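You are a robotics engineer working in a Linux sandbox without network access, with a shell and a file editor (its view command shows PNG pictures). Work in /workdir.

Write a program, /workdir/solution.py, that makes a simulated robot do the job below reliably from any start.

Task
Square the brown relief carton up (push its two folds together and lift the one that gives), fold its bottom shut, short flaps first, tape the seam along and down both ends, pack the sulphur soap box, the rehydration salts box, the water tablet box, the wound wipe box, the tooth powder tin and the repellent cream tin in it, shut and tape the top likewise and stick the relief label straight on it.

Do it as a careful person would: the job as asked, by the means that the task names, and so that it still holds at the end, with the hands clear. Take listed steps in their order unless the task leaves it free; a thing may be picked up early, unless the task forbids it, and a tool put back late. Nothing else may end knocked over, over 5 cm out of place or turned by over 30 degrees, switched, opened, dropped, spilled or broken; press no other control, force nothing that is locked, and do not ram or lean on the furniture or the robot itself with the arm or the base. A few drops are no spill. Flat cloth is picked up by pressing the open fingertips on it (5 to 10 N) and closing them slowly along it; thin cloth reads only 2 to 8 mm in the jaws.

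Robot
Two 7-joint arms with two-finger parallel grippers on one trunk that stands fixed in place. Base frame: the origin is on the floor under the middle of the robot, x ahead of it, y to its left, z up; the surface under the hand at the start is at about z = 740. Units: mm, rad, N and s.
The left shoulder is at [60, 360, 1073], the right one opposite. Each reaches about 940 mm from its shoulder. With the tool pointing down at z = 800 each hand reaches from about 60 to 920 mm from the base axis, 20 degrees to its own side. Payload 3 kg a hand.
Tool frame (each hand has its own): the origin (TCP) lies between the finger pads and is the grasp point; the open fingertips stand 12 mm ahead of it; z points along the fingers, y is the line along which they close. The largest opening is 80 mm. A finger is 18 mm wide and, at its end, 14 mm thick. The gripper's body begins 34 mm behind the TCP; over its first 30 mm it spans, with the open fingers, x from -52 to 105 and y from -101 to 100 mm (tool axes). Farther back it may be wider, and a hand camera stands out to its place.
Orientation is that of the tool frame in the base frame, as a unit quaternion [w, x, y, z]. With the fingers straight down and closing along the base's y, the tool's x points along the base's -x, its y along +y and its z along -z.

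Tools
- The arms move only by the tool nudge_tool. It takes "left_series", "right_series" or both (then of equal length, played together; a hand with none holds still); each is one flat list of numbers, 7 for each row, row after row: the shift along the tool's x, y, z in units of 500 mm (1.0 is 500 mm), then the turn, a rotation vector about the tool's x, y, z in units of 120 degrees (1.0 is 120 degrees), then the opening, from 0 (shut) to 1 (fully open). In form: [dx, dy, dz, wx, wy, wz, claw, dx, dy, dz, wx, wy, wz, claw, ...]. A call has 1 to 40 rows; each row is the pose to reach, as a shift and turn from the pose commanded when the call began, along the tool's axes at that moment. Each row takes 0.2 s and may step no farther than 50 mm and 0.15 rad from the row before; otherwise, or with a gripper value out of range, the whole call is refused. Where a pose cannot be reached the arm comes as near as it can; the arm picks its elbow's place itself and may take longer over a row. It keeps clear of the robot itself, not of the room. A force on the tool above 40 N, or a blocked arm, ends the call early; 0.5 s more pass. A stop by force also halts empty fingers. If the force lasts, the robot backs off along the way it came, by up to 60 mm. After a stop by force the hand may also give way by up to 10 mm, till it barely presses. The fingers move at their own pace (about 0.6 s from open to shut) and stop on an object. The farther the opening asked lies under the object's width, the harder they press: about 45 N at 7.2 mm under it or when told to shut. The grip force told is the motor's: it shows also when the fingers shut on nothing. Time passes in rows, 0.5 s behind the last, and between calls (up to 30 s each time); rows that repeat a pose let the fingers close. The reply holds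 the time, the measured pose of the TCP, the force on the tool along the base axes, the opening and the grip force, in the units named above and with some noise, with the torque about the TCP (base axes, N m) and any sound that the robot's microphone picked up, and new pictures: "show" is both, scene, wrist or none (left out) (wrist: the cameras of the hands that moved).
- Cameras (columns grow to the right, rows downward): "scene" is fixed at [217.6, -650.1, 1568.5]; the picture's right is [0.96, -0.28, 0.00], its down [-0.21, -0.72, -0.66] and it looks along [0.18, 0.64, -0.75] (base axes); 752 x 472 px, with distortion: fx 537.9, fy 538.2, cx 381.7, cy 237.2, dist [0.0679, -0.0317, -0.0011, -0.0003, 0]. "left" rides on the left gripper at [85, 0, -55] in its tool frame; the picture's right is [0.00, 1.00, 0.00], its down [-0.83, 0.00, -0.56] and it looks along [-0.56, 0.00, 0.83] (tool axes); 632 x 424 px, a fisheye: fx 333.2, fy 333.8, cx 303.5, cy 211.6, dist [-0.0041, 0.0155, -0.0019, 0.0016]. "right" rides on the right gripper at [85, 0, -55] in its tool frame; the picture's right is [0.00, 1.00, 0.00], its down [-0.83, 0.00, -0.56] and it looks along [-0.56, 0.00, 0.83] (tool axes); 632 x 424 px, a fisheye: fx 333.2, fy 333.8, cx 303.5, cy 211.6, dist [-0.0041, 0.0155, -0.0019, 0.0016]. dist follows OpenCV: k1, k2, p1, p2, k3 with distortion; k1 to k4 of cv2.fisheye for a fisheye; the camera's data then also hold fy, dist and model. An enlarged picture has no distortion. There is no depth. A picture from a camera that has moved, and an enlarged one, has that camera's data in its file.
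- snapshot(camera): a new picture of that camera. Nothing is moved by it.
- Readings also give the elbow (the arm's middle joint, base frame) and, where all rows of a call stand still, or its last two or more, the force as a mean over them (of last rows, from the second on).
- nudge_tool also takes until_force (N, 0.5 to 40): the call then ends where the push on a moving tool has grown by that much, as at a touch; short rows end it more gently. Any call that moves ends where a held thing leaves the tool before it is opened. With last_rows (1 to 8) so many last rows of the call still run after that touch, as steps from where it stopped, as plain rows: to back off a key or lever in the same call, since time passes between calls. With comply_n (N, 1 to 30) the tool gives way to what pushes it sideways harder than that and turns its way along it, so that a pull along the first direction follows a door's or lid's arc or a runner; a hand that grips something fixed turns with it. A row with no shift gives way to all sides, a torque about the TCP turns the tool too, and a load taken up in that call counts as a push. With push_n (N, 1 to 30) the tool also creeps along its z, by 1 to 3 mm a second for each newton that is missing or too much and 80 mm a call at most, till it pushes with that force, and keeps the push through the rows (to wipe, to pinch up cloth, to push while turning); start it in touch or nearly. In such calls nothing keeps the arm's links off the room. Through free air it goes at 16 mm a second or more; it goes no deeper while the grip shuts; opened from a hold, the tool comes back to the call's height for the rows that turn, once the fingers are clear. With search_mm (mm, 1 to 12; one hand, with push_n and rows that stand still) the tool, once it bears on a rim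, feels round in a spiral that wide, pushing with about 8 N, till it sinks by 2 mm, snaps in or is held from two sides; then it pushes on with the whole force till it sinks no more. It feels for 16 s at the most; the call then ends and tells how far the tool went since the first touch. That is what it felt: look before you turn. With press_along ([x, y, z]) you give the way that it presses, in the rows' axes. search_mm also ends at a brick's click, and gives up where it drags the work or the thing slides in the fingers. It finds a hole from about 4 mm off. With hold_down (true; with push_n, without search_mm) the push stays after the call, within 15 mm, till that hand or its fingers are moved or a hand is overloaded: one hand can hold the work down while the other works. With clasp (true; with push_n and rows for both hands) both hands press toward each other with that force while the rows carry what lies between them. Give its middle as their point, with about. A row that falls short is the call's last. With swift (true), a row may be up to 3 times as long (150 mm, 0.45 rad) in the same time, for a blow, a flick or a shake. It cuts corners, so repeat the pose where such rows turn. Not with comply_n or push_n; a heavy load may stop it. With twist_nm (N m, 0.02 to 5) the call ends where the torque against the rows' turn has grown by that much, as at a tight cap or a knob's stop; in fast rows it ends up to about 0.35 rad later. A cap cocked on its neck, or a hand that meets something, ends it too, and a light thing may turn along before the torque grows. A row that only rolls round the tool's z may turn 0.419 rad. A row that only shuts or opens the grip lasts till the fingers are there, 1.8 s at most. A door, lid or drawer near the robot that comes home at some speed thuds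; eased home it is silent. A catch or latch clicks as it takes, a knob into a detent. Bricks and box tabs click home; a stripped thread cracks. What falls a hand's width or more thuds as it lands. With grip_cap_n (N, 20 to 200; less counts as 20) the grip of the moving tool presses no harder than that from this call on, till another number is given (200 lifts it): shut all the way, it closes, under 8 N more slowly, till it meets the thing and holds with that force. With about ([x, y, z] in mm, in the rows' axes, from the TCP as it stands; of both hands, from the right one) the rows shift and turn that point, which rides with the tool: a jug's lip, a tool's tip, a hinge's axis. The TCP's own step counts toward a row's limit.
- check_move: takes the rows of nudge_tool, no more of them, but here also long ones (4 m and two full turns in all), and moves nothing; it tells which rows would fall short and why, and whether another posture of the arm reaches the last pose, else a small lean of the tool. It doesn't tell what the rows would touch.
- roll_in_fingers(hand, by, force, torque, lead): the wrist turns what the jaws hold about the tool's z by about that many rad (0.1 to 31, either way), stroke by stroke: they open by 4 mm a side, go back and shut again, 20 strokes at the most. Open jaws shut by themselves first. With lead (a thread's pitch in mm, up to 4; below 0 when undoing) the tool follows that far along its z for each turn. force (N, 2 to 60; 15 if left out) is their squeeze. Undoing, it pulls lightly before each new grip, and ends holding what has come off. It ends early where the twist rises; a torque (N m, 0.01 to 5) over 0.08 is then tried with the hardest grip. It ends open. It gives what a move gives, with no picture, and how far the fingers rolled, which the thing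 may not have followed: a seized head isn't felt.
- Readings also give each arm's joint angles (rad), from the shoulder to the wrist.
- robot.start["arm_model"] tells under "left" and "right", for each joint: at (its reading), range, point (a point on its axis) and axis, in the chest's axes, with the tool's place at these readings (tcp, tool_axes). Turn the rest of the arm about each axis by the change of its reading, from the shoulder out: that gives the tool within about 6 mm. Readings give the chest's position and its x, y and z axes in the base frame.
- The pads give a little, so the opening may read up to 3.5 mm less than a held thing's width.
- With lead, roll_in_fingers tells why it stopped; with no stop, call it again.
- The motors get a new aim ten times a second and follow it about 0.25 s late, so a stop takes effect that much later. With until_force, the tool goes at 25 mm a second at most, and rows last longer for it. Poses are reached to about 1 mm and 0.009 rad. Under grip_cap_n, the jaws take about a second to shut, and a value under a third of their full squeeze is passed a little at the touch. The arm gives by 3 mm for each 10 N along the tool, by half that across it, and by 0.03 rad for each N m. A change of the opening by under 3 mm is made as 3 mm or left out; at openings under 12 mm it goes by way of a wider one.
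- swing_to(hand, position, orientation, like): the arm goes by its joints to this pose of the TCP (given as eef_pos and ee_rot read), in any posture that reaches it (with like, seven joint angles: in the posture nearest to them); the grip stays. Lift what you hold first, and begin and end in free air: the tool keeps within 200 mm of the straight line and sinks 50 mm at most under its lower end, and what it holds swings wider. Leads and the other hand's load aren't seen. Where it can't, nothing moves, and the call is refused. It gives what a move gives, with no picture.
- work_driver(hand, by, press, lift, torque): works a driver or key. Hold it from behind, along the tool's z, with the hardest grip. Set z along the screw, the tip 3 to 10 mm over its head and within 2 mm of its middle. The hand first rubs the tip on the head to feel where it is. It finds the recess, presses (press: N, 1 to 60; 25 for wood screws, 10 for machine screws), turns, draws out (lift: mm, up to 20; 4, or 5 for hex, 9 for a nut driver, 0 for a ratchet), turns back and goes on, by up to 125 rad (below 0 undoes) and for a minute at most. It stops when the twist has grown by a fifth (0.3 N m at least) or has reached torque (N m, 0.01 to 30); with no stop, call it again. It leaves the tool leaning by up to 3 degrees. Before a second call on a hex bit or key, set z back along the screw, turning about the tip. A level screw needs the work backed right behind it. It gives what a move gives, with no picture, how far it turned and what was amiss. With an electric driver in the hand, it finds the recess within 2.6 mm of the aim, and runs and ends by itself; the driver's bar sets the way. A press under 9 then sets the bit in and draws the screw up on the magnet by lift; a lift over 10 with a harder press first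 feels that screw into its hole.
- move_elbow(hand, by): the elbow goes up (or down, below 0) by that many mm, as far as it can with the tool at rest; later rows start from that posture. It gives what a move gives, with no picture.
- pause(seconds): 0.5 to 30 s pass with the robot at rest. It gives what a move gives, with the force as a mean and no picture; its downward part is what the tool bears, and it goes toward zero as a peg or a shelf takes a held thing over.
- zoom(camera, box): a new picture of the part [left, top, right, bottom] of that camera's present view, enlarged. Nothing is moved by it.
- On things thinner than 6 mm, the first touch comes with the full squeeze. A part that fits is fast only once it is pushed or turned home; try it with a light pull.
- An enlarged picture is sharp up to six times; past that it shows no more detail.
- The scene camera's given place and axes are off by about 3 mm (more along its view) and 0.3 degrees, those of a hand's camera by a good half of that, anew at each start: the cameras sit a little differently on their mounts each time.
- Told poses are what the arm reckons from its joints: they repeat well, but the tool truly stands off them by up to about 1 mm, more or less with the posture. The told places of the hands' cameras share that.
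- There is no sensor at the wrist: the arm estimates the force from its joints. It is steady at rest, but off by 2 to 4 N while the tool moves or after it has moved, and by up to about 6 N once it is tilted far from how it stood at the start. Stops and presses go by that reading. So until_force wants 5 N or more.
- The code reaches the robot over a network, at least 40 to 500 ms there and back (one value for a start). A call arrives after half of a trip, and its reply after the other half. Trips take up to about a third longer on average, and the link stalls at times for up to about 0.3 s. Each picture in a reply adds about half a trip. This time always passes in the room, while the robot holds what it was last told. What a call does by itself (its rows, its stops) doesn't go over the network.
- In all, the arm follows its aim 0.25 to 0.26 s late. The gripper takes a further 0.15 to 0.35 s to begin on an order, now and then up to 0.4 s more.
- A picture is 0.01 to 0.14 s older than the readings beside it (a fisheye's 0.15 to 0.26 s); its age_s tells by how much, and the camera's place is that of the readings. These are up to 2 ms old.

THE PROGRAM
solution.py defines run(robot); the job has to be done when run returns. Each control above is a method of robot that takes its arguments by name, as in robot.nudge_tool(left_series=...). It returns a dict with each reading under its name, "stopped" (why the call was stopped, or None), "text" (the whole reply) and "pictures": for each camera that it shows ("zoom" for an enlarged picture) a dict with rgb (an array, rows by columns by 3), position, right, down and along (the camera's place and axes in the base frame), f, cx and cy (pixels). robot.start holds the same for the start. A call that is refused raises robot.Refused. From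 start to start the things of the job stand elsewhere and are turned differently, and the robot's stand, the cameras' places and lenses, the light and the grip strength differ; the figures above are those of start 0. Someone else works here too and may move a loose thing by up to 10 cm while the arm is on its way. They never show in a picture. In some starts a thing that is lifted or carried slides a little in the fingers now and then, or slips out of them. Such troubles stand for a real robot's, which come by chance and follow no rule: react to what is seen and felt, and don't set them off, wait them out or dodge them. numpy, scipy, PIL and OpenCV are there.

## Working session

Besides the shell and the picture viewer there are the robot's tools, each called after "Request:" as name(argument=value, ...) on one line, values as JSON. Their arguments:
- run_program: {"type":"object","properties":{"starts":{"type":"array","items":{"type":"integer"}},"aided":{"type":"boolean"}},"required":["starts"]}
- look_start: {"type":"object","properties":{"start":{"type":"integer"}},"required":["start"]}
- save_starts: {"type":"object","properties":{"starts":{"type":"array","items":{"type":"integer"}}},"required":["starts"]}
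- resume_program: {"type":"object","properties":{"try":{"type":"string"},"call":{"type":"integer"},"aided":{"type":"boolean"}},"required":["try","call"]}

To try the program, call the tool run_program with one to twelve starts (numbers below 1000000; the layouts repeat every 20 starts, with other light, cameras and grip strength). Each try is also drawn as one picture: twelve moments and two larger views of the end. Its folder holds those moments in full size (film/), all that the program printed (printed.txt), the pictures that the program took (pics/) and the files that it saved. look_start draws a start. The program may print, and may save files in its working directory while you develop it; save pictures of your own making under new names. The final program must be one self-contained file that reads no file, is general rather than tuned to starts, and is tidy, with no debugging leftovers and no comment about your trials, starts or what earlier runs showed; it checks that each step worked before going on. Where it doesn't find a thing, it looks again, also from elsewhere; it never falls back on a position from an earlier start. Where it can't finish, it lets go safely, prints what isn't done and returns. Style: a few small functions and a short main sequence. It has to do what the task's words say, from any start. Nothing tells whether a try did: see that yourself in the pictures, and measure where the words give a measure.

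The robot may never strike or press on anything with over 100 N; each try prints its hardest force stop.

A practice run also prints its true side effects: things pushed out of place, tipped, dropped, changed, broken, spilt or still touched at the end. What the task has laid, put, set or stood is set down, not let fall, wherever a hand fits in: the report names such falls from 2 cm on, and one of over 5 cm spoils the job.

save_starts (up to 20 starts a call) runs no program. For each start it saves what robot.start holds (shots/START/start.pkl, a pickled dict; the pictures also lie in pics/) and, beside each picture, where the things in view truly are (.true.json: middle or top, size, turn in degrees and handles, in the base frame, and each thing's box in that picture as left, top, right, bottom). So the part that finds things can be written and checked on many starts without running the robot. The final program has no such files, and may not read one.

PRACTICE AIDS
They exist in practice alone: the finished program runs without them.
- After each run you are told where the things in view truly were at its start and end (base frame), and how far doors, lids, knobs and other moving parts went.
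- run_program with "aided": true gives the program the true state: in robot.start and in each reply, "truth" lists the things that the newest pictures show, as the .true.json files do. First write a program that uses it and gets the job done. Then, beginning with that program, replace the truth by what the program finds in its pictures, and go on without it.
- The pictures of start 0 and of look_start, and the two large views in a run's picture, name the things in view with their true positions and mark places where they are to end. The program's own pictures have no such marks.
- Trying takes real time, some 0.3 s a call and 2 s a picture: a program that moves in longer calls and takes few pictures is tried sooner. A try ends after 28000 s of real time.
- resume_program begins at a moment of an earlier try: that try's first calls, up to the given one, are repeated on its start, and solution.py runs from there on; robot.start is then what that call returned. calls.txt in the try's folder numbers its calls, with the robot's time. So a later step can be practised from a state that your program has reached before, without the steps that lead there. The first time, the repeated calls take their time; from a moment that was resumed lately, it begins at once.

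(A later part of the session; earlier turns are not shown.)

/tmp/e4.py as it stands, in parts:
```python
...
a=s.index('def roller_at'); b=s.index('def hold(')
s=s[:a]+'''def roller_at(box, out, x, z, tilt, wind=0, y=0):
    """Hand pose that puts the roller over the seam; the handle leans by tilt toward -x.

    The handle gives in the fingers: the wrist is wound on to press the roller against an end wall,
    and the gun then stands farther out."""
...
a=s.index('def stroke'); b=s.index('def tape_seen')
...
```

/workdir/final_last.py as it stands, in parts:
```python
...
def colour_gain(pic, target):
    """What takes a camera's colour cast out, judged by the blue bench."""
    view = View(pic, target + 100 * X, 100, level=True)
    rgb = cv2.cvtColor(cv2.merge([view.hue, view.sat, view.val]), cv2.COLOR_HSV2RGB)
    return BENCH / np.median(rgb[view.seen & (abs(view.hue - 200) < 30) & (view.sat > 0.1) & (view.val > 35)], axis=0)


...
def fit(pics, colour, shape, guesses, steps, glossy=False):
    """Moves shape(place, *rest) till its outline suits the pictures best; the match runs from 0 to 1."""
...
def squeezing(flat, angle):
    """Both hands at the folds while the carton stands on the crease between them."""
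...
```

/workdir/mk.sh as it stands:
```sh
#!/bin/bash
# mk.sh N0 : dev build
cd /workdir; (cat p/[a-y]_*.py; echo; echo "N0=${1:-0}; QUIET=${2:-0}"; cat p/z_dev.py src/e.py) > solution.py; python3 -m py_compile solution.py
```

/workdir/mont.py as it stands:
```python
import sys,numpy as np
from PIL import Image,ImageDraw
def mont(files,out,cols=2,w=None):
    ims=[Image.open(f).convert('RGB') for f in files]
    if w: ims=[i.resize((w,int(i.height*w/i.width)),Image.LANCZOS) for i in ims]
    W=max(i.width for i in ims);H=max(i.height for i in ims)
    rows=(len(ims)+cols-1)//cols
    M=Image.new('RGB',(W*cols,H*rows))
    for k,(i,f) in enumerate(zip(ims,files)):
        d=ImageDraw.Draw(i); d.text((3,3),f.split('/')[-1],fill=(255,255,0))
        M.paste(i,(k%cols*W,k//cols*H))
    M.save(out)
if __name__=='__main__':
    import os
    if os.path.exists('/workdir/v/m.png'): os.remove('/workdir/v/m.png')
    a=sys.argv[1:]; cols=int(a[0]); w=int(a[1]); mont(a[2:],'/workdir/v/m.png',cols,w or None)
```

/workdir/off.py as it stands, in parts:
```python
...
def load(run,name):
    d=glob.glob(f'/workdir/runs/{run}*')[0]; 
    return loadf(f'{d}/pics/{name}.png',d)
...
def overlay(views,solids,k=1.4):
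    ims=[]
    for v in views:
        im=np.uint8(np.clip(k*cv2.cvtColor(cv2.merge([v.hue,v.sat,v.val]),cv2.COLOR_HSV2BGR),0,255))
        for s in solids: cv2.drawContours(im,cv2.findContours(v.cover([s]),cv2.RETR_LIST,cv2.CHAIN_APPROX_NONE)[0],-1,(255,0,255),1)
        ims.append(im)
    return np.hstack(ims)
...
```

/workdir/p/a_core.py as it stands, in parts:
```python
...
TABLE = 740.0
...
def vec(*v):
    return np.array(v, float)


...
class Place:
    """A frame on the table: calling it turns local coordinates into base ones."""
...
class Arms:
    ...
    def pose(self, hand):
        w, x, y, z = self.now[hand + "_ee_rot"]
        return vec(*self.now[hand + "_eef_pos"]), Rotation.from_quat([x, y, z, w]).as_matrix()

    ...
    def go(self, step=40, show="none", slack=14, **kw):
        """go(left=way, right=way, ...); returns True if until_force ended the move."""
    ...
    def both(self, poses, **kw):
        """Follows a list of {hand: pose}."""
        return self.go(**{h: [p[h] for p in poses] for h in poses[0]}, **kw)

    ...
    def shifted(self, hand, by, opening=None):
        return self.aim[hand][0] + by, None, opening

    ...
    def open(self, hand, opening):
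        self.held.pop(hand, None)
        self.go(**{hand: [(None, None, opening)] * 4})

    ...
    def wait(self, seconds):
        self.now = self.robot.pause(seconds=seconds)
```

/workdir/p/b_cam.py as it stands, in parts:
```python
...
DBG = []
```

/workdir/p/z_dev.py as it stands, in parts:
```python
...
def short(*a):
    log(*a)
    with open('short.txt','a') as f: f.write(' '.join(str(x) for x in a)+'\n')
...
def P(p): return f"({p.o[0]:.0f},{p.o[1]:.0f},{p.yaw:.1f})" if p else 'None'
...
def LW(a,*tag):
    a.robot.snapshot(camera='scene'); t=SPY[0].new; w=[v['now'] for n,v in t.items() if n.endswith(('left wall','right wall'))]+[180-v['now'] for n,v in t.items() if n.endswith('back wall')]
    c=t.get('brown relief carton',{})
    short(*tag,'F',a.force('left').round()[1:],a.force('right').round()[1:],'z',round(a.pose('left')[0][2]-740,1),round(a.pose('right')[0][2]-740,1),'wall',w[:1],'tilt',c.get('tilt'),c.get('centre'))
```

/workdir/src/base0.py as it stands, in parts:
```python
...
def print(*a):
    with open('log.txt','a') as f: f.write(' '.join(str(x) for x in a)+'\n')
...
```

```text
Trying again: stopped (right hand): the force on the tool passed its limit at 42 N (the readings are from after the stop); the commanded pose is now the measured one
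Trying again: stopped (right hand): the force on the tool passed its limit at 48 N (the readings are from after the stop); the commanded pose is now the measured one
Stopped: stopped (right hand): the force on the tool passed its limit at 40 N (the readings are from after the stop); the commanded pose is now the measured one. Not done: tape the top, put the tape gun back, turn the carton for labelling, stick the label on.

start 108: the program ran to its end; ended at 1045 s after 399 calls; force stops 0; side effects: none; picture: runs/137_start108/film.png
truly, at the start (base frame, mm): brown relief carton middle [403.0, -235.0, 742.0], turned -90.0 degrees; sulphur soap box middle [279.0, -74.0, 754.0], turned 87.0 degrees; brown relief carton inside top [363.0, -235.0, 838.0], turned -90.0 degrees; rehydration salts box middle [400.0, 62.0, 756.0], turned -102.0 degrees; water tablet box middle [271.0, 114.0, 752.0], turned 140.0 degrees; wound wipe box middle [604.0, 161.0, 755.0], turned -171.0 degrees; tooth powder tin middle [418.0, 173.0, 757.0], turned -168.0 degrees; repellent cream tin middle [504.0, 170.0, 754.0], turned 111.0 degrees; relief label middle [516.0, -34.0, 815.0], turned -90.0 degrees; brown relief carton left top flap middle [493.0, -220.0, 749.0], turned to 0.0 degrees (shut 90.0, open 0.0); brown relief carton front top flap middle [497.0, -235.0, 742.0], turned to 0.0 degrees (shut 90.0, open 0.0); brown relief carton left wall middle [403.0, -220.0, 749.0], turned to 2.0 degrees (shut 90.0, open 0.0); brown relief carton back top flap middle [497.0, -425.0, 752.0], turned to 0.0 degrees (shut 90.0, open 0.0); brown relief carton back wall middle [403.0, -425.0, 752.0], turned to 178.0 degrees (shut 90.0, open 0.0); brown relief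 carton left bottom flap middle [313.0, -220.0, 749.0], turned to 0.0 degrees (shut 90.0, open 0.0); brown relief carton right top flap middle [493.0, -440.0, 745.0], turned to -0.0 degrees (shut 90.0, open 0.0)
truly, at the end (base frame, mm): brown relief carton middle [493.0, -210.0, 787.0], turned -23.0 degrees; relief label middle [476.0, -259.0, 835.0], turned -114.0 degrees; brown relief carton left top flap middle [394.0, -274.0, 829.0], turned to 89.9 degrees (shut 90.0, open 0.0); brown relief carton back top flap middle [433.0, -342.0, 833.0], turned to 89.9 degrees (shut 90.0, open 0.0); brown relief carton front top flap middle [474.0, -254.0, 833.0], turned to 90.1 degrees (shut 90.0, open 0.0); brown relief carton right top flap middle [512.0, -323.0, 829.0], turned to 89.9 degrees (shut 90.0, open 0.0)
truly, parts that move: brown relief carton left top flap turns from 90 (shut) to 0 (open) degrees: 0 at the start, 0 to 100.9 on the way, 89.9 at the end; brown relief carton front top flap turns from 90 (shut) to 0 (open) degrees: 0 at the start, -98.8 to 90.7 on the way, 90.1 at the end; brown relief carton left wall turns from 90 (shut) to 0 (open) degrees: 2 at the start, 2 to 135 on the way, 90.8 at the end; brown relief carton back top flap turns from 90 (shut) to 0 (open) degrees: 0 at the start, -100.3 to 90.3 on the way, 89.9 at the end; brown relief carton back wall turns from 90 (shut) to 0 (open) degrees: 178 at the start, 45 to 178 on the way, 89.3 at the end; brown relief carton left bottom flap turns from 90 (shut) to 0 (open) degrees: 0 at the start, 0 to 146.4 on the way, 89.8 at the end; brown relief carton right top flap turns from 90 (shut) to 0 (open) degrees: -0 at the start, -0 to 101.1 on the way, 89.9 at the end; brown relief carton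 right wall turns from 90 (shut) to 0 (open) degrees: 2 at the start, 2 to 135 on the way, 90.8 at the end

start 111: the program ran to its end; ended at 1143 s after 466 calls; force stops 0; side effects: none; picture: runs/137_start111/film.png
truly, at the start (base frame, mm): brown relief carton middle [376.0, -173.0, 742.0], turned -92.0 degrees; sulphur soap box middle [291.0, 48.0, 754.0], turned -173.0 degrees; brown relief carton inside top [336.0, -172.0, 838.0], turned -92.0 degrees; rehydration salts box middle [373.0, 207.0, 756.0], turned 99.0 degrees; water tablet box middle [249.0, 248.0, 752.0], turned 87.0 degrees; wound wipe box middle [373.0, 17.0, 755.0], turned 89.0 degrees; tooth powder tin middle [618.0, 247.0, 757.0], turned 124.0 degrees; repellent cream tin middle [496.0, 250.0, 754.0], turned 163.0 degrees; relief label middle [516.0, 66.0, 815.0], turned -90.0 degrees; carton leaflet middle [757.0, -230.0, 873.0], turned -90.0 degrees; brown relief carton left top flap middle [466.0, -160.0, 749.0], turned to 0.0 degrees (shut 90.0, open 0.0); brown relief carton front top flap middle [470.0, -176.0, 742.0], turned to 0.0 degrees (shut 90.0, open 0.0); label feeder middle [544.0, 66.0, 777.0], turned -90.0 degrees; brown relief carton back top flap middle [465.0, -365.0, 752.0], turned to 0.0 degrees (shut 90.0, open 0.0); brown relief carton left wall middle [376.0, -158.0, 749.0], turned to 2.0 degrees (shut 90.0, open 0.0); brown relief carton back wall middle [371.0, -363.0, 752.0], turned to 178.0 degrees (shut 90.0, open 0.0)
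truly, at the end (base frame, mm): brown relief carton middle [498.0, -164.0, 787.0], turned -23.0 degrees; relief label middle [482.0, -212.0, 835.0], turned -113.0 degrees; brown relief carton back top flap middle [440.0, -298.0, 833.0], turned to 89.9 degrees (shut 90.0, open 0.0); brown relief carton left top flap middle [401.0, -228.0, 829.0], turned to 89.9 degrees (shut 90.0, open 0.0); brown relief carton front top flap middle [479.0, -209.0, 833.0], turned to 90.1 degrees (shut 90.0, open 0.0); brown relief carton right top flap middle [518.0, -278.0, 829.0], turned to 89.9 degrees (shut 90.0, open 0.0)
truly, parts that move: brown relief carton left top flap turns from 90 (shut) to 0 (open) degrees: 0 at the start, 0 to 95.2 on the way, 89.9 at the end; brown relief carton front top flap turns from 90 (shut) to 0 (open) degrees: 0 at the start, -100.1 to 90.5 on the way, 90.1 at the end; brown relief carton back top flap turns from 90 (shut) to 0 (open) degrees: 0 at the start, -99.1 to 90.2 on the way, 89.9 at the end; brown relief carton left wall turns from 90 (shut) to 0 (open) degrees: 2 at the start, 2 to 135 on the way, 90.2 at the end; brown relief carton back wall turns from 90 (shut) to 0 (open) degrees: 178 at the start, 45 to 178 on the way, 89.8 at the end; brown relief carton back bottom flap turns from 90 (shut) to 0 (open) degrees: 0 at the start, 0 to 90.3 on the way, 90 at the end; brown relief carton right bottom flap turns from 90 (shut) to 0 (open) degrees: -0 at the start, -0 to 145.8 on the way, 89.8 at the end; brown relief carton right wall turns from 90 (shut) to 0 (open) degrees: 2 at the start, 2 to 91.1 on the way, 90.2 at the end
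Trying again: the tape does not lie as it should

start 113: the program ran to its end; ended at 1101 s after 395 calls; force stops 0; side effects: none; picture: runs/137_start113/film.png
truly, at the start (base frame, mm): brown relief carton middle [499.0, -118.0, 742.0], turned -80.0 degrees; sulphur soap box middle [387.0, 60.0, 754.0], turned -27.0 degrees; brown relief carton inside top [460.0, -125.0, 838.0], turned -80.0 degrees; rehydration salts box middle [722.0, 308.0, 756.0], turned 33.0 degrees; water tablet box middle [386.0, 143.0, 752.0], turned -10.0 degrees; wound wipe box middle [536.0, 74.0, 755.0], turned -112.0 degrees; tooth powder tin middle [534.0, 289.0, 757.0], turned 113.0 degrees; repellent cream tin middle [521.0, 176.0, 754.0], turned 162.0 degrees; relief label middle [628.0, 98.0, 815.0], turned -81.0 degrees; label feeder middle [656.0, 103.0, 777.0], turned -81.0 degrees; brown relief carton left top flap middle [585.0, -88.0, 749.0], turned to 0.0 degrees (shut 90.0, open 0.0); brown relief carton back top flap middle [624.0, -289.0, 752.0], turned to 0.0 degrees (shut 90.0, open 0.0); brown relief carton left wall middle [497.0, -103.0, 749.0], turned to 2.0 degrees (shut 90.0, open 0.0); brown relief carton back wall middle [531.0, -305.0, 752.0], turned to 178.0 degrees (shut 90.0, open 0.0); brown relief carton front top flap middle [592.0, -102.0, 742.0], turned to 0.0 degrees (shut 90.0, open 0.0); brown relief carton right top flap middle [622.0, -305.0, 745.0], turned to -0.0 degrees (shut 90.0, open 0.0)
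truly, at the end (base frame, mm): brown relief carton middle [508.0, -156.0, 787.0], turned -23.0 degrees; relief label middle [495.0, -206.0, 835.0], turned -114.0 degrees; brown relief carton back top flap middle [454.0, -291.0, 833.0], turned to 89.9 degrees (shut 90.0, open 0.0); brown relief carton left top flap middle [414.0, -220.0, 829.0], turned to 89.9 degrees (shut 90.0, open 0.0); brown relief carton front top flap middle [490.0, -200.0, 833.0], turned to 90.2 degrees (shut 90.0, open 0.0); brown relief carton right top flap middle [530.0, -271.0, 829.0], turned to 89.9 degrees (shut 90.0, open 0.0)
truly, parts that move: brown relief carton left top flap turns from 90 (shut) to 0 (open) degrees: 0 at the start, 0 to 103.4 on the way, 89.9 at the end; brown relief carton back top flap turns from 90 (shut) to 0 (open) degrees: 0 at the start, -98.7 to 90.3 on the way, 89.9 at the end; brown relief carton left wall turns from 90 (shut) to 0 (open) degrees: 2 at the start, 2 to 134.5 on the way, 89 at the end; brown relief carton back wall turns from 90 (shut) to 0 (open) degrees: 178 at the start, 45.5 to 178 on the way, 91 at the end; brown relief carton front top flap turns from 90 (shut) to 0 (open) degrees: 0 at the start, -98.9 to 90.7 on the way, 90.2 at the end; brown relief carton right top flap turns from 90 (shut) to 0 (open) degrees: -0 at the start, -0 to 101.8 on the way, 89.9 at the end; brown relief carton back bottom flap turns from 90 (shut) to 0 (open) degrees: 0 at the start, 0 to 90.3 on the way, 90 at the end; brown relief carton right bottom flap turns from 90 (shut) to 0 (open) degrees: -0 at the start, -0 to 145.3 on the way, 89.8 at the end

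start 114: the program ran to its end; ended at 1015 s after 382 calls; force stops 0; side effects: none; picture: runs/137_start114/film.png
truly, at the start (base frame, mm): brown relief carton middle [543.0, -70.0, 742.0], turned -82.0 degrees; sulphur soap box middle [427.0, 424.0, 754.0], turned 177.0 degrees; brown relief carton inside top [504.0, -76.0, 838.0], turned -82.0 degrees; rehydration salts box middle [500.0, 317.0, 756.0], turned -134.0 degrees; water tablet box middle [416.0, 283.0, 752.0], turned -93.0 degrees; wound wipe box middle [517.0, 198.0, 755.0], turned -154.0 degrees; tooth powder tin middle [652.0, 413.0, 757.0], turned -103.0 degrees; repellent cream tin middle [611.0, 332.0, 754.0], turned 160.0 degrees; relief label middle [633.0, 172.0, 815.0], turned -75.0 degrees; brown relief carton left top flap middle [630.0, -42.0, 749.0], turned to 0.0 degrees (shut 90.0, open 0.0); brown relief carton front top flap middle [636.0, -56.0, 742.0], turned to 0.0 degrees (shut 90.0, open 0.0); brown relief carton left wall middle [541.0, -55.0, 749.0], turned to 2.0 degrees (shut 90.0, open 0.0); brown relief carton back top flap middle [663.0, -244.0, 752.0], turned to 0.0 degrees (shut 90.0, open 0.0); brown relief carton back wall middle [571.0, -258.0, 752.0], turned to 178.0 degrees (shut 90.0, open 0.0); label feeder middle [660.0, 180.0, 777.0], turned -75.0 degrees; carton leaflet middle [914.0, -96.0, 873.0], turned -90.0 degrees
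truly, at the end (base frame, mm): brown relief carton middle [557.0, -80.0, 787.0], turned -24.0 degrees; relief label middle [541.0, -129.0, 835.0], turned -115.0 degrees; brown relief carton back top flap middle [497.0, -213.0, 833.0], turned to 89.9 degrees (shut 90.0, open 0.0); brown relief carton left top flap middle [459.0, -143.0, 829.0], turned to 89.9 degrees (shut 90.0, open 0.0); brown relief carton front top flap middle [538.0, -124.0, 833.0], turned to 90.2 degrees (shut 90.0, open 0.0); brown relief carton right top flap middle [575.0, -194.0, 829.0], turned to 89.9 degrees (shut 90.0, open 0.0)
truly, parts that move: brown relief carton left top flap turns from 90 (shut) to 0 (open) degrees: 0 at the start, 0 to 101.5 on the way, 89.9 at the end; brown relief carton front top flap turns from 90 (shut) to 0 (open) degrees: 0 at the start, -99.8 to 90.7 on the way, 90.2 at the end; brown relief carton left wall turns from 90 (shut) to 0 (open) degrees: 2 at the start, 2 to 134.2 on the way, 90.3 at the end; brown relief carton back top flap turns from 90 (shut) to 0 (open) degrees: 0 at the start, -98.7 to 90.3 on the way, 89.9 at the end; brown relief carton back wall turns from 90 (shut) to 0 (open) degrees: 178 at the start, 45.8 to 178 on the way, 89.7 at the end; brown relief carton back bottom flap turns from 90 (shut) to 0 (open) degrees: 0 at the start, 0 to 90.3 on the way, 90 at the end; brown relief carton left bottom flap turns from 90 (shut) to 0 (open) degrees: 0 at the start, 0 to 146.5 on the way, 89.8 at the end; brown relief carton front bottom flap turns from 90 (shut) to 0 (open) degrees: 0 at the start, -0.4 to 90.3 on the way, 90 at the end

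start 119: the program ran to its end; ended at 1012 s after 424 calls; force stops 0; side effects: none; picture: runs/137_start119/film.png
truly, at the start (base frame, mm): brown relief carton middle [601.0, -200.0, 742.0], turned -100.0 degrees; sulphur soap box middle [514.0, -3.0, 754.0], turned -74.0 degrees; brown relief carton inside top [562.0, -193.0, 838.0], turned -100.0 degrees; rehydration salts box middle [614.0, -23.0, 756.0], turned -97.0 degrees; water tablet box middle [674.0, 210.0, 752.0], turned 104.0 degrees; wound wipe box middle [609.0, 98.0, 755.0], turned -24.0 degrees; tooth powder tin middle [481.0, 86.0, 757.0], turned -2.0 degrees; repellent cream tin middle [803.0, 138.0, 754.0], turned 15.0 degrees; relief label middle [744.0, 12.0, 815.0], turned -100.0 degrees; brown relief carton back wall middle [566.0, -387.0, 752.0], turned to 178.0 degrees (shut 90.0, open 0.0); brown relief carton back top flap middle [659.0, -404.0, 752.0], turned to 0.0 degrees (shut 90.0, open 0.0); brown relief carton right wall middle [564.0, -402.0, 745.0], turned to 2.0 degrees (shut 90.0, open 0.0); brown relief carton right top flap middle [652.0, -418.0, 745.0], turned to -0.0 degrees (shut 90.0, open 0.0); brown relief carton left wall middle [603.0, -185.0, 749.0], turned to 2.0 degrees (shut 90.0, open 0.0); brown relief carton left top flap middle [692.0, -201.0, 749.0], turned to 0.0 degrees (shut 90.0, open 0.0); brown relief carton front top flap middle [693.0, -217.0, 742.0], turned to 0.0 degrees (shut 90.0, open 0.0)
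truly, at the end (base frame, mm): brown relief carton middle [572.0, -117.0, 787.0], turned -22.0 degrees; relief label middle [563.0, -165.0, 835.0], turned -113.0 degrees; brown relief carton back top flap middle [514.0, -250.0, 833.0], turned to 89.9 degrees (shut 90.0, open 0.0); brown relief carton left top flap middle [475.0, -182.0, 829.0], turned to 89.9 degrees (shut 90.0, open 0.0); brown relief carton front top flap middle [554.0, -162.0, 833.0], turned to 90.1 degrees (shut 90.0, open 0.0); brown relief carton right top flap middle [593.0, -230.0, 829.0], turned to 89.9 degrees (shut 90.0, open 0.0)
truly, parts that move: brown relief carton back wall turns from 90 (shut) to 0 (open) degrees: 178 at the start, 45.2 to 178 on the way, 89.2 at the end; brown relief carton back top flap turns from 90 (shut) to 0 (open) degrees: 0 at the start, -98.3 to 90.3 on the way, 89.9 at the end; brown relief carton right wall turns from 90 (shut) to 0 (open) degrees: 2 at the start, 2 to 134.8 on the way, 90.8 at the end; brown relief carton right top flap turns from 90 (shut) to 0 (open) degrees: -0 at the start, -0 to 100.5 on the way, 89.9 at the end; brown relief carton left wall turns from 90 (shut) to 0 (open) degrees: 2 at the start, 2 to 134.8 on the way, 90.8 at the end; brown relief carton left top flap turns from 90 (shut) to 0 (open) degrees: 0 at the start, 0 to 101.6 on the way, 89.9 at the end; brown relief carton front top flap turns from 90 (shut) to 0 (open) degrees: 0 at the start, -100 to 90.6 on the way, 90.1 at the end; brown relief carton back bottom flap turns from 90 (shut) to 0 (open) degrees: 0 at the start, 0 to 90.3 on the way, 90 at the end
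```

```bash
cd /workdir; head -c 600 runs/137_start107/calls.txt; echo; grep -n -i "left the tool\|limit\|thud" runs/137_start107/calls.txt | cut -c1-200 | head; ls runs/137_start107/ runs/137_start107/film; ls runs/137_start107/pics/*right.png | sed 's/.*\///' | tr '\n' ' '
```

```text
1 5.7 s nudge_tool
2 8.7 s nudge_tool
3 9.6 s nudge_tool
4 13.9 s nudge_tool
5 16.6 s nudge_tool
6 17.5 s nudge_tool
7 20.1 s nudge_tool
8 20.9 s nudge_tool
9 23.5 s nudge_tool
10 25.1 s swing_to
11 26.0 s nudge_tool
12 26.8 s nudge_tool
13 27.8 s nudge_tool
14 28.6 s swing_to
15 29.5 s nudge_tool
16 30.5 s nudge_tool
17 31.5 s nudge_tool
18 33.6 s swing_to
19 35.2 s nudge_tool
20 36.0 s nudge_tool
21 37.1 s nudge_tool
22 39.6 s nudge_tool
23 41.8 s nudge_tool
24 43.4 s nudge_tool
25 46.0 s nudge_tool
26 48.4 s nudge_tool
27 50.3 s nudge_tool
28 51.7 s nudge_tool
29 52.9 s nudge_tool
30 55.3 s
runs/137_start107/:
calls.txt
film
film.png
pics
printed.txt
solution.py

runs/137_start107/film:
00_0s.png
01_36s.png
02_74s.png
03_124s.png
04_199s.png
05_307s.png
06_431s.png
07_618s.png
08_869s.png
09_1021s.png
10_1195s.png
11_1331s.png
000_right.png 004_right.png 008_right.png 011_right.png 016_right.png 020_right.png 025_right.png 041_right.png 046_right.png 055_right.png 069_right.png 085_right.png 092_right.png 102_right.png 109_right.png 120_right.png 122_right.png 127_right.png 131_right.png 167_right.png 171_right.png 186_right.png 195_right.png 202_right.png 242_right.png 253_right.png 292_right.png 303_right.png 330_right.png 350_right.png 368_right.png 378_right.png 380_right.png 384_right.png 388_right.png 402_right.png 406_right.png 410_right.png 414_right.png 427_right.png 437_right.png 439_right.png 444_right.png 459_right.png 470_right.png 472_right.png 476_right.png 491_right.png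 502_right.png 504_right.png 508_right.png 523_right.png 534_right.png 536_right.png 540_right.png 555_right.png 566_right.png 568_right.png 572_right.png 587_right.png 597_right.png 599_right.png 604_right.png 619_right.png 629_right.png 631_right.png 635_right.png 
```

View /workdir/runs/137_start107/film.png

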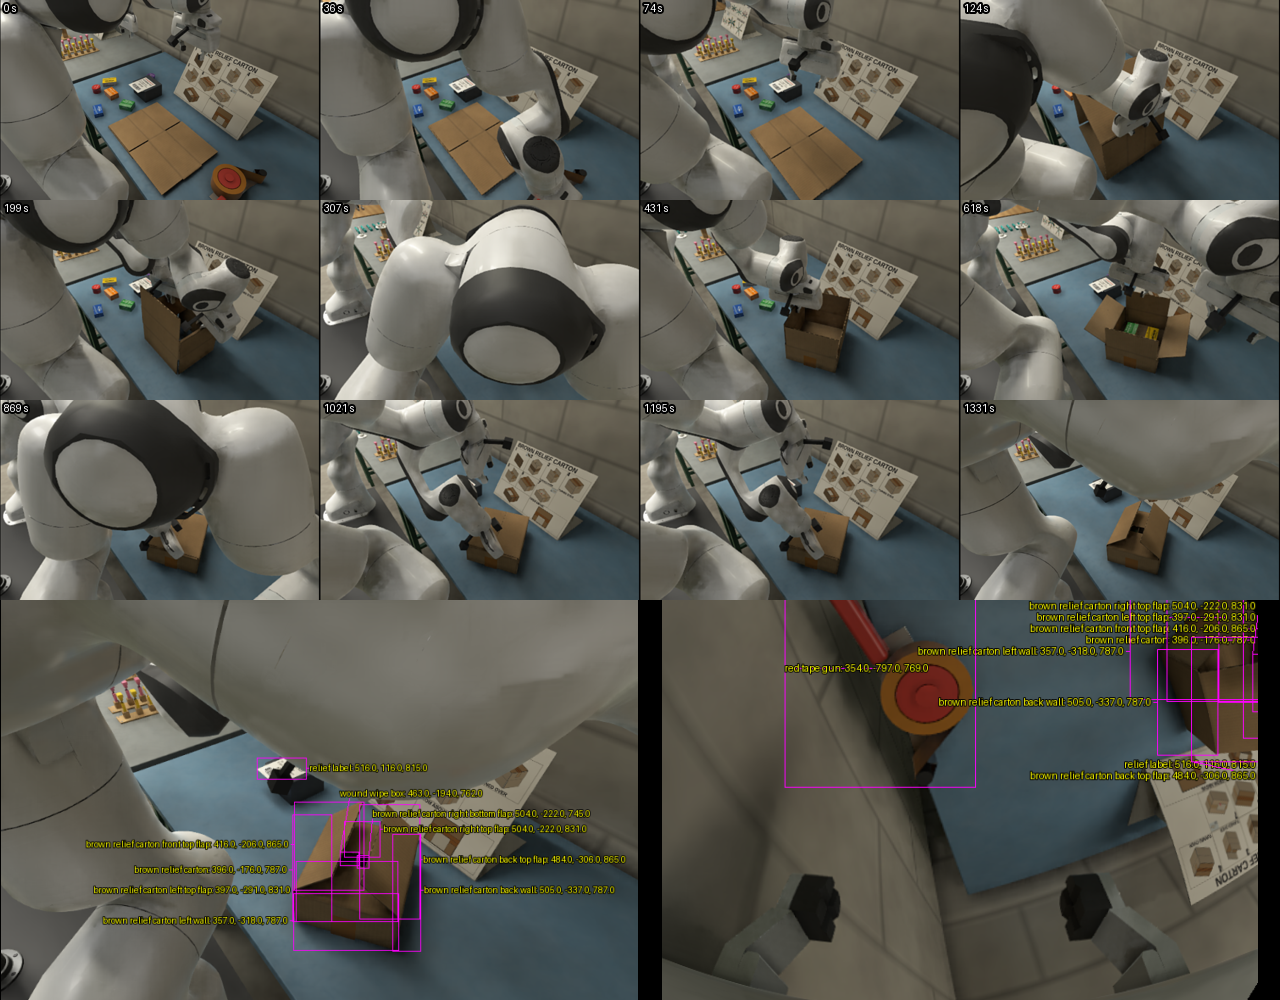

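```bash
cd /workdir; d=runs/137_start100; sed -n 28,130p $d/calls.txt | awk '{printf "%s:%s%s ", $1,$2,substr($4,1,1)}'; echo; ls $d/pics | grep png | sed -n 10,45p | tr '\n' ' '; ls $d/film
```

```text
28:49.0n 29:50.1n 30:52.3s 31:53.5n 32:54.3n 33:55.2n 34:58.0s 35:58.7n 36:59.5n 37:62.0n 38:64.9n 39:68.5n 40:70.5n 41:72.0s 42:72.7n 43:73.5n 44:78.2n 45:79.4n 46:82.1n 47:85.5n 48:90.7n 49:121.2p 50:123.6n 51:124.7n 52:127.5n 53:128.2n 54:129.2n 55:129.9n 56:130.7n 57:133.2s 58:133.9n 59:134.7n 60:137.1s 61:137.8n 62:138.6n 63:140.8s 64:141.6n 65:142.3n 66:145.4n 67:148.4n 68:152.3n 69:154.3n 70:156.1s 71:156.8n 72:157.6n 73:160.1n 74:163.0n 75:165.2n 76:167.1n 77:168.6s 78:169.3n 79:170.1n 80:174.8n 81:176.0n 82:178.8n 83:182.1n 84:187.3n 85:217.8p 86:220.2n 87:221.3n 88:224.2n 89:224.9n 90:227.4s 91:229.7s 92:231.7n 93:233.8n 94:240.0n 95:241.2n 96:242.5n 97:244.3n 98:248.3s 99:250.7s 100:252.1n 101:252.9n 102:261.3n 103:291.9p 104:296.2n 105:300.5n 106:301.3n 107:303.7n 108:305.5n 109:307.6n 110:310.6n 111:312.8n 112:313.7n 113:317.0n 114:318.5n 115:321.0n 116:323.7n 117:354.3p 118:356.3n 119:358.0n 120:358.8n 121:361.6s 122:365.6n 123:367.1n 124:369.3n 125:371.2n 126:372.1n 127:374.3n 128:376.0n 129:379.4n 130:380.1n 
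016_right.png 020_right.png 025_right.png 041_right.png 046_right.png 055_right.png 069_left.png 069_right.png 083_right.png 092_right.png 100_right.png 113_left.png 113_right.png 127_left.png 127_right.png 134_left.png 134_right.png 143_left.png 143_right.png 150_left.png 150_right.png 161_right.png 163_right.png 167_right.png 171_right.png 207_left.png 207_right.png 211_right.png 225_left.png 225_right.png 234_left.png 234_right.png 241_left.png 241_right.png 248_right.png 259_right.png 00_0s.png
01_24s.png
02_59s.png
03_85s.png
04_154s.png
05_218s.png
06_354s.png
07_440s.png
08_621s.png
09_764s.png
10_1002s.png
11_1091s.png
```

```bash
cd /workdir; d=runs/137_start100/pics; python3 mont.py 3 420 $d/055_right.png $d/069_left.png $d/069_right.png $d/083_right.png $d/092_right.png $d/100_right.png
```

```text
(no output)
```

View /workdir/v/m.png

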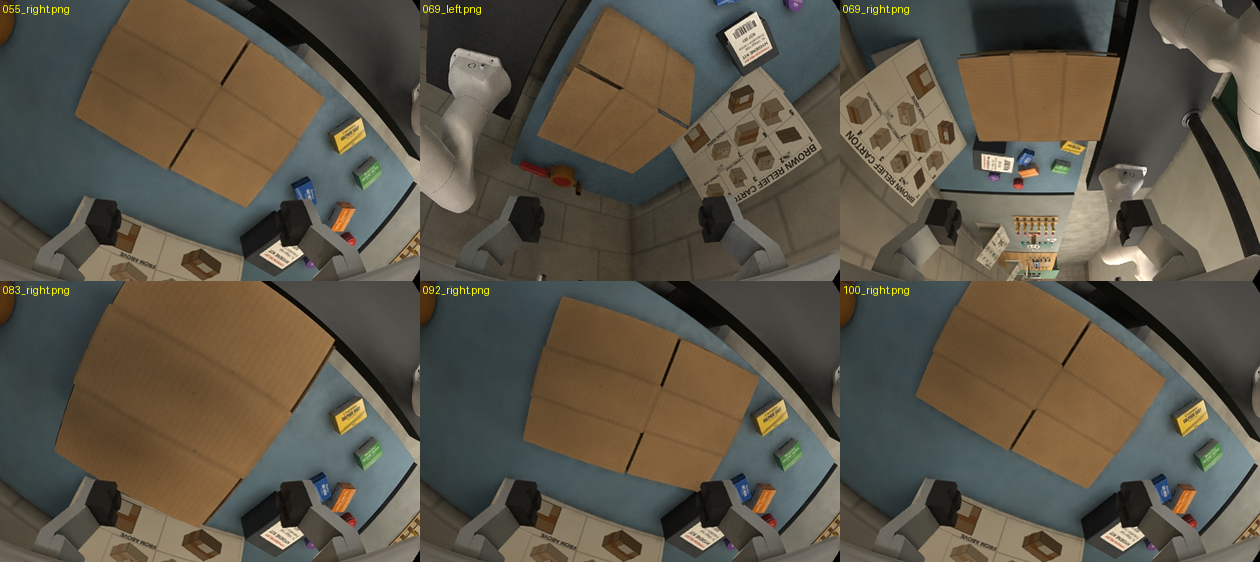

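```bash
cd /workdir; cat >> off.py <<'E'
def loadu(d,name):
    """a picture of an unaided run: gain and squint from its own first pictures"""
    h=name.split('_')[-1]
    def raw(n):
        pic=json.load(open(f'{d}/pics/{n}.json')); rgb=np.array(Image.open(f'{d}/pics/{n}.png').convert('RGB'))
        pic['position']=np.array(pic['position']); return dict(pic,axes=np.array([pic["right"], pic["down"], pic["along"]]),opening=80,rgb=np.float32(rgb))
    f=sorted(glob.glob(f'{d}/pics/*_{h}.png'))[1].split('/')[-1][:-4]
    g=colour_gain(raw(f),vec(430,160 if h=='left' else -490,TABLE)); p=raw(name)
    return dict(p,rgb=cv2.GaussianBlur(np.float32(p['rgb']*g),(0,0),.7))
E
cat > t.py <<'E'
from off import *
d='runs/137_start100'; ims=[]
for n in ('069','113'):
    pics=[loadu(d,n+'_left'),loadu(d,n+'_right')]
    flat=Place(390,-62,0)
    guesses = [(*flat(dx, dy, 0)[:2], flat.yaw, 85) for dx in (-50, 0, 50) for dy in range(-160, 41, 20)]
    r=fit(pics, "card", tube_shape, guesses, (15, 15, 5, 8)); print(r.place.o,r.place.yaw,r[1:])
    views,scores,solids=DBG.pop(); ims.append(overlay(views,solids,1.1))
cv2.imwrite('v/m.png',np.hstack(ims))
E
python3 t.py; grep -h -A3 "square the carton up" -A40 runs/13[46]*/short.txt | grep "fit@.*carton.*\[[0-9]*\] " | grep -v "\[.*,.*\] 0" | cut -c1-130 | head -30
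```

```text
[ 392.65290572 -103.24379742  740.        ] 0.5047892765921997 (array([66.54405613]), np.float64(0.9810169491525423), np.float64(173084.64839170515))
[ 390.58164914 -137.54240557  740.        ] 0.2848726118242304 (array([81.79825343]), np.float64(0.9843174603174604), np.float64(185419.02756879196))
  fit@82 carton (490,-316,0.1) [78] 0.98 | C[491,-315,742] y-90 t0 I[452,-315,838] kw 103 rw 77
  fit@53 carton (440,-208,0.2) [82] 0.98 | C[441,-207,742] y-90 t0 I[401,-207,838] kw 99 rw 81
  fit@69 carton (489,-139,-0.1) [81] 0.98 | C[489,-139,742] y-90 t0 I[450,-139,838] kw 100 rw 80
  fit@53 carton (438,-273,0.4) [77] 0.98 | C[441,-273,742] y-90 t0 I[401,-273,839] kw 104 rw 76
  fit@72 carton (390,-331,-0.2) [78] 0.99 | C[390,-329,742] y-90 t0 I[350,-329,839] kw 103 rw 77
  fit@53 carton (391,-248,-0.4) [83] 0.98 | C[389,-247,742] y-90 t0 I[349,-247,838] kw 99 rw 81
  fit@57 carton (488,-142,0.2) [78] 0.98 | C[488,-141,742] y-90 t0 I[449,-141,839] kw 103 rw 77
  fit@83 carton (536,-288,0.6) [81] 0.98 | C[537,-288,742] y-89 t0 I[498,-288,838] kw 100 rw 80
  fit@56 carton (394,-314,1.1) [82] 0.98 | C[393,-313,742] y-89 t0 I[354,-314,838] kw 100 rw 80
  fit@69 carton (437,-250,-0.1) [82] 0.98 | C[438,-248,742] y-90 t0 I[398,-248,838] kw 99 rw 81
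  fit@53 carton (391,-238,-0.2) [78] 0.98 | C[391,-236,742] y-90 t0 I[351,-236,838] kw 104 rw 76
  fit@53 carton (437,-210,-0.0) [82] 0.98 | C[438,-209,742] y-89 t0 I[398,-209,838] kw 99 rw 81
  fit@83 carton (428,-374,0.2) [78] 0.99 | C[431,-374,742] y-90 t0 I[391,-374,838] kw 103 rw 77
  fit@56 carton (390,-285,0.4) [80] 0.97 | C[390,-284,742] y-90 t0 I[350,-284,838] kw 101 rw 79
  fit@53 carton (540,-234,-0.1) [79] 0.98 | C[540,-232,742] y-90 t0 I[501,-232,838] kw 102 rw 78
  fit@101 carton (391,-135,-0.0) [83] 0.97 | C[391,-135,742] y-90 t0 I[352,-135,838] kw 99 rw 81
  fit@57 carton (392,-193,-0.0) [79] 0.98 | C[392,-192,742] y-90 t0 I[352,-191,838] kw 103 rw 77
  fit@53 carton (393,-198,0.2) [83] 0.98 | C[392,-195,742] y-90 t0 I[353,-195,838] kw 99 rw 81
  fit@72 carton (392,-281,0.2) [76] 0.99 | C[395,-280,742] y-90 t0 I[355,-280,838] kw 106 rw 74
  fit@57 carton (436,-45,1.2) [76] 0.99 | C[438,-44,742] y-90 t0 I[399,-44,838] kw 106 lw 74 rw 74
```

View /workdir/v/m.png

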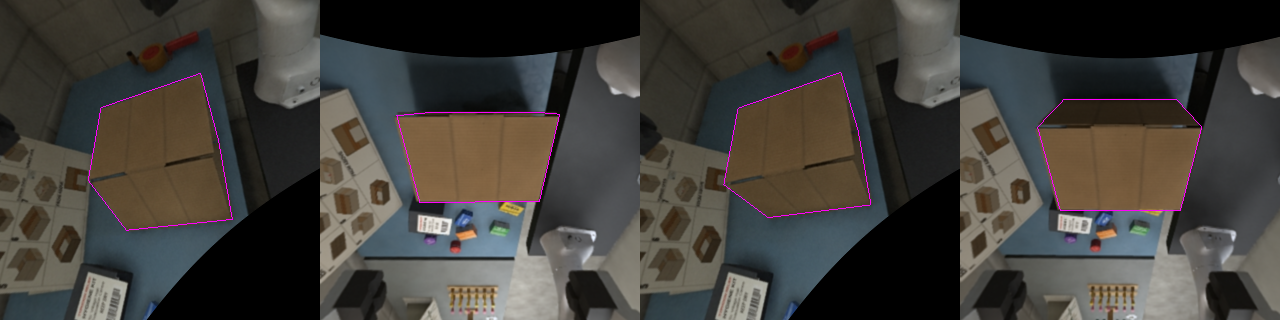

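```bash
cd /workdir; cp solution.py final_137.py; cat > src/e.py <<'E'
def main(a):
    LW(a,'x'); pic=a.robot.zoom(camera='scene',box=[200,20,560,260])
    a.robot.snapshot(camera='left'); a.robot.snapshot(camera='right')
E
./mk.sh 49 0
```

```text
(no output)
```

Request:
resume_program(try="137_start100", call=49, aided=true)

```text
start 100: the program ran to its end; ended at 122 s after 4 calls; force stops 0; side effects: relief carton right is still touched; relief carton left is still touched; picture: runs/138_start100/film.png
truly, at the start (base frame, mm): brown relief carton middle [465.0, -46.0, 742.0], turned -77.0 degrees; sulphur soap box middle [276.0, 136.0, 754.0], turned 154.0 degrees; brown relief carton inside top [426.0, -54.0, 838.0], turned -77.0 degrees; rehydration salts box middle [439.0, 288.0, 756.0], turned -159.0 degrees; water tablet box middle [438.0, 141.0, 752.0], turned 58.0 degrees; wound wipe box middle [310.0, 265.0, 755.0], turned 160.0 degrees; tooth powder tin middle [489.0, 393.0, 757.0], turned 120.0 degrees; repellent cream tin middle [588.0, 338.0, 754.0], turned -146.0 degrees; relief label middle [541.0, 165.0, 815.0], turned -101.0 degrees; label feeder middle [568.0, 159.0, 777.0], turned -101.0 degrees; carton leaflet middle [780.0, -57.0, 873.0], turned -84.0 degrees; brown relief carton left top flap middle [549.0, -11.0, 749.0], turned to 0.0 degrees (shut 90.0, open 0.0); brown relief carton back top flap middle [598.0, -210.0, 752.0], turned to 0.0 degrees (shut 90.0, open 0.0); brown relief carton front top flap middle [556.0, -25.0, 742.0], turned to 0.0 degrees (shut 90.0, open 0.0); brown relief carton left wall middle [461.0, -31.0, 749.0], turned to 2.0 degrees (shut 90.0, open 0.0); brown relief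 carton back wall middle [507.0, -231.0, 752.0], turned to 178.0 degrees (shut 90.0, open 0.0)
truly, at the end (base frame, mm): brown relief carton middle [393.0, -142.0, 827.0], turned -90.0 degrees; sulphur soap box middle [276.0, 136.0, 754.0], turned 154.0 degrees; brown relief carton inside top [354.0, -218.0, 887.0], turned -90.0 degrees; rehydration salts box middle [439.0, 288.0, 756.0], turned -159.0 degrees; wound wipe box middle [310.0, 265.0, 755.0], turned 160.0 degrees; repellent cream tin middle [588.0, 338.0, 754.0], turned -146.0 degrees; relief label middle [541.0, 165.0, 815.0], turned -101.0 degrees; brown relief carton right wall middle [394.0, -226.0, 836.0], turned to 134.3 degrees (shut 90.0, open 0.0); brown relief carton left wall middle [393.0, -84.0, 1008.0], turned to 134.3 degrees (shut 90.0, open 0.0); brown relief carton back wall middle [394.0, -168.0, 1018.0], turned to 45.7 degrees (shut 90.0, open 0.0); brown relief carton right bottom flap middle [304.0, -226.0, 836.0], turned to -0.0 degrees (shut 90.0, open 0.0); brown relief carton right top flap middle [484.0, -225.0, 836.0], turned to -0.0 degrees (shut 90.0, open 0.0); brown relief carton left top flap middle [483.0, -84.0, 1008.0], turned to 0.0 degrees (shut 90.0, open 0.0); brown relief carton left bottom flap middle [303.0, -85.0, 1008.0], turned to 0.0 degrees (shut 90.0, open 0.0); brown relief carton back bottom flap middle [300.0, -168.0, 1018.0], turned to 0.0 degrees (shut 90.0, open 0.0); brown relief carton back top flap middle [487.0, -167.0, 1018.0], turned to 0.0 degrees (shut 90.0, open 0.0)
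truly, parts that move: brown relief carton left top flap turns from 90 (shut) to 0 (open) degrees: 0 at the start, 0 to 0 on the way, 0 at the end; brown relief carton back top flap turns from 90 (shut) to 0 (open) degrees: 0 at the start, 0 to 0 on the way, 0 at the end; brown relief carton front top flap turns from 90 (shut) to 0 (open) degrees: 0 at the start, 0 to 0 on the way, 0 at the end; brown relief carton left wall turns from 90 (shut) to 0 (open) degrees: 2 at the start, 2 to 134.3 on the way, 134.3 at the end; brown relief carton back wall turns from 90 (shut) to 0 (open) degrees: 178 at the start, 45.7 to 178 on the way, 45.7 at the end; brown relief carton left bottom flap turns from 90 (shut) to 0 (open) degrees: 0 at the start, 0 to 0 on the way, 0 at the end; brown relief carton back bottom flap turns from 90 (shut) to 0 (open) degrees: 0 at the start, 0 to 0 on the way, 0 at the end; brown relief carton right bottom flap turns from 90 (shut) to 0 (open) degrees: -0 at the start, -0 to -0 on the way, -0 at the end
```

```bash
cd /workdir; cat > src/e.py <<'E'
def main(a):
    flat=Place(393,-62,0)
    LW(a,'x',123); p=a.pose('right')[0]; q=squeezing(flat,123)['right'][0]; flat=Place(393+p[0]-q[0],-62+p[1]-q[1],0); short(P(flat))
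    for angles in ((118,114,110),(106,102),(98,94),(90,86)):
        a.both([squeezing(flat,x) for x in angles]); LW(a,'x',angles[-1])
    a.go(left=a.shifted("left", vec(0, 60, 60)), right=a.shifted("right", vec(0, -40, 60))); LW(a,'off')
    a.wait(3); LW(a,'off')
E
./mk.sh 49 0
```

```text
(no output)
```

Request:
resume_program(try="137_start100", call=49, aided=true)

```text
start 100: the program ran to its end; ended at 131 s after 13 calls; force stops 0; side effects: none; picture: runs/139_start100/film.png
truly, at the start (base frame, mm): brown relief carton middle [465.0, -46.0, 742.0], turned -77.0 degrees; sulphur soap box middle [276.0, 136.0, 754.0], turned 154.0 degrees; brown relief carton inside top [426.0, -54.0, 838.0], turned -77.0 degrees; rehydration salts box middle [439.0, 288.0, 756.0], turned -159.0 degrees; water tablet box middle [438.0, 141.0, 752.0], turned 58.0 degrees; wound wipe box middle [310.0, 265.0, 755.0], turned 160.0 degrees; tooth powder tin middle [489.0, 393.0, 757.0], turned 120.0 degrees; repellent cream tin middle [588.0, 338.0, 754.0], turned -146.0 degrees; relief label middle [541.0, 165.0, 815.0], turned -101.0 degrees; label feeder middle [568.0, 159.0, 777.0], turned -101.0 degrees; carton leaflet middle [780.0, -57.0, 873.0], turned -84.0 degrees; brown relief carton left top flap middle [549.0, -11.0, 749.0], turned to 0.0 degrees (shut 90.0, open 0.0); brown relief carton back top flap middle [598.0, -210.0, 752.0], turned to 0.0 degrees (shut 90.0, open 0.0); brown relief carton front top flap middle [556.0, -25.0, 742.0], turned to 0.0 degrees (shut 90.0, open 0.0); brown relief carton left wall middle [461.0, -31.0, 749.0], turned to 2.0 degrees (shut 90.0, open 0.0); brown relief carton back wall middle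 [507.0, -231.0, 752.0], turned to 178.0 degrees (shut 90.0, open 0.0)
truly, at the end (base frame, mm): brown relief carton middle [393.0, -104.0, 742.0], turned -90.0 degrees; sulphur soap box middle [276.0, 136.0, 754.0], turned 154.0 degrees; brown relief carton inside top [354.0, -103.0, 838.0], turned -90.0 degrees; water tablet box middle [448.0, 207.0, 752.0], turned 60.0 degrees; wound wipe box middle [310.0, 265.0, 755.0], turned 160.0 degrees; repellent cream tin middle [588.0, 338.0, 754.0], turned -146.0 degrees; relief label middle [541.0, 165.0, 815.0], turned -101.0 degrees; brown relief carton left wall middle [394.0, -21.0, 835.0], turned to 72.3 degrees (shut 90.0, open 0.0); brown relief carton left bottom flap middle [304.0, -20.0, 835.0], turned to 0.0 degrees (shut 90.0, open 0.0); brown relief carton left top flap middle [484.0, -21.0, 835.0], turned to 0.0 degrees (shut 90.0, open 0.0); brown relief carton right wall middle [393.0, -244.0, 834.0], turned to 72.3 degrees (shut 90.0, open 0.0); brown relief carton back wall middle [393.0, -161.0, 927.0], turned to 107.7 degrees (shut 90.0, open 0.0); brown relief carton right bottom flap middle [303.0, -244.0, 833.0], turned to -0.0 degrees (shut 90.0, open 0.0); brown relief carton right top flap middle [483.0, -244.0, 833.0], turned to -0.0 degrees (shut 90.0, open 0.0); brown relief carton back bottom flap middle [299.0, -161.0, 926.0], turned to 0.1 degrees (shut 90.0, open 0.0); brown relief carton back top flap middle [487.0, -161.0, 926.0], turned to 0.1 degrees (shut 90.0, open 0.0)
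truly, parts that move: brown relief carton left top flap turns from 90 (shut) to 0 (open) degrees: 0 at the start, 0 to 0 on the way, 0 at the end; brown relief carton back top flap turns from 90 (shut) to 0 (open) degrees: 0 at the start, 0 to 0.1 on the way, 0.1 at the end; brown relief carton front top flap turns from 90 (shut) to 0 (open) degrees: 0 at the start, 0 to 0 on the way, 0 at the end; brown relief carton left wall turns from 90 (shut) to 0 (open) degrees: 2 at the start, 2 to 134.3 on the way, 72.3 at the end; brown relief carton back wall turns from 90 (shut) to 0 (open) degrees: 178 at the start, 45.7 to 178 on the way, 107.7 at the end; brown relief carton right wall turns from 90 (shut) to 0 (open) degrees: 134.3 at the start, 72.3 to 134.3 on the way, 72.3 at the end; brown relief carton right bottom flap turns from 90 (shut) to 0 (open) degrees: -0 at the start, -0 to -0 on the way, -0 at the end; brown relief carton right top flap turns from 90 (shut) to 0 (open) degrees: -0 at the start, -0 to -0 on the way, -0 at the end
```

```bash
cd /workdir; cat runs/139_start100/short.txt | cut -c1-200; grep -h -B7 -A1 "fit@101 carton" runs/136_start40/log.txt | cut -c1-150
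```

```text
x 123 F [2. 1.] [-2.  0.] z 162.7 193.7 wall [134.3] tilt 51 [393.0, -142.0, 827.0]
(392,-65,0.0)
x 110 F [1. 0.] [ 0. -0.] z 147.4 186.9 wall [120.8] tilt 44 [392.0, -134.0, 818.0]
x 102 F [2. 0.] [-1.  0.] z 137.9 181.4 wall [112.2] tilt 39 [393.0, -129.0, 811.0]
x 94 F [1. 1.] [-1.  0.] z 128.0 174.6 wall [103.2] tilt 34 [393.0, -122.0, 803.0]
x 86 F [-1.  2.] [0. 2.] z 116.5 167.4 wall [72.3] tilt 0 [393.0, -104.0, 742.0]
off F [-1.  1.] [0. 2.] z 177.0 227.5 wall [72.3] tilt 0 [393.0, -104.0, 742.0]
off F [-1.  1.] [0. 2.] z 176.8 227.4 wall [72.3] tilt 0 [393.0, -104.0, 742.0]
94[186] l[392,63,754] F[-1,25,8] q[0.5,0.5,0.2,2.5,-0.4,0.2,-0.5] r[391,-364,756] F[0,-29,3] q[0.3,0.3,-0.1,2.8,0.9,0.0,-2.3] 
95[190] l[392,59,754] F[1,6,0] q[0.5,0.5,0.2,2.5,-0.4,0.2,-0.5] r[391,-345,841] F[-2,-4,3] q[0.7,-0.1,-0.7,2.9,-0.2,0.3,-1.4] 
96[195] l[391,-34,901] F[0,7,0] q[0.2,0.2,0.6,2.5,0.2,0.4,-0.9] r[391,-248,932] F[1,-8,2] q[0.8,-0.4,-0.6,2.9,-0.2,0.6,-1.1] 
98[229] l[391,11,856] F[1,-1,1] q[0.3,0.2,0.5,2.5,-0.1,0.4,-0.7] r[392,-302,907] F[1,0,2] q[0.7,-0.4,-0.6,2.9,-0.4,0.6,-1.2] 
99[230] l[392,71,916] F[1,-1,0] q[0.2,-0.1,0.5,2.6,0.2,0.6,-1.0] r[392,-342,967] F[-1,0,1] q[0.6,-0.6,-0.6,2.9,-0.4,0.8,-1.2] 
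100[233] l[262,51,1227] F[1,-1,0] q[0.3,-0.9,0.5,2.4,0.5,1.4,-0.4] r[393,-358,1226] F[0,0,2] q[0.7,-0.9,-0.5,2.3,-0.2,1.5,-1.3] 
101[234] l[262,51,1227] F[0,-2,0] q[0.3,-0.9,0.5,2.4,0.5,1.4,-0.4] r[392,-357,1226] F[0,0,3] q[0.7,-0.9,-0.5,2.3,-0.2,1.5,-1.3] 
  fit@101 carton (391,-135,-0.0) [83] 0.97 | C[391,-135,742] y-90 t0 I[352,-135,838] kw 99 rw 81
>> stand it bottom up @101
```

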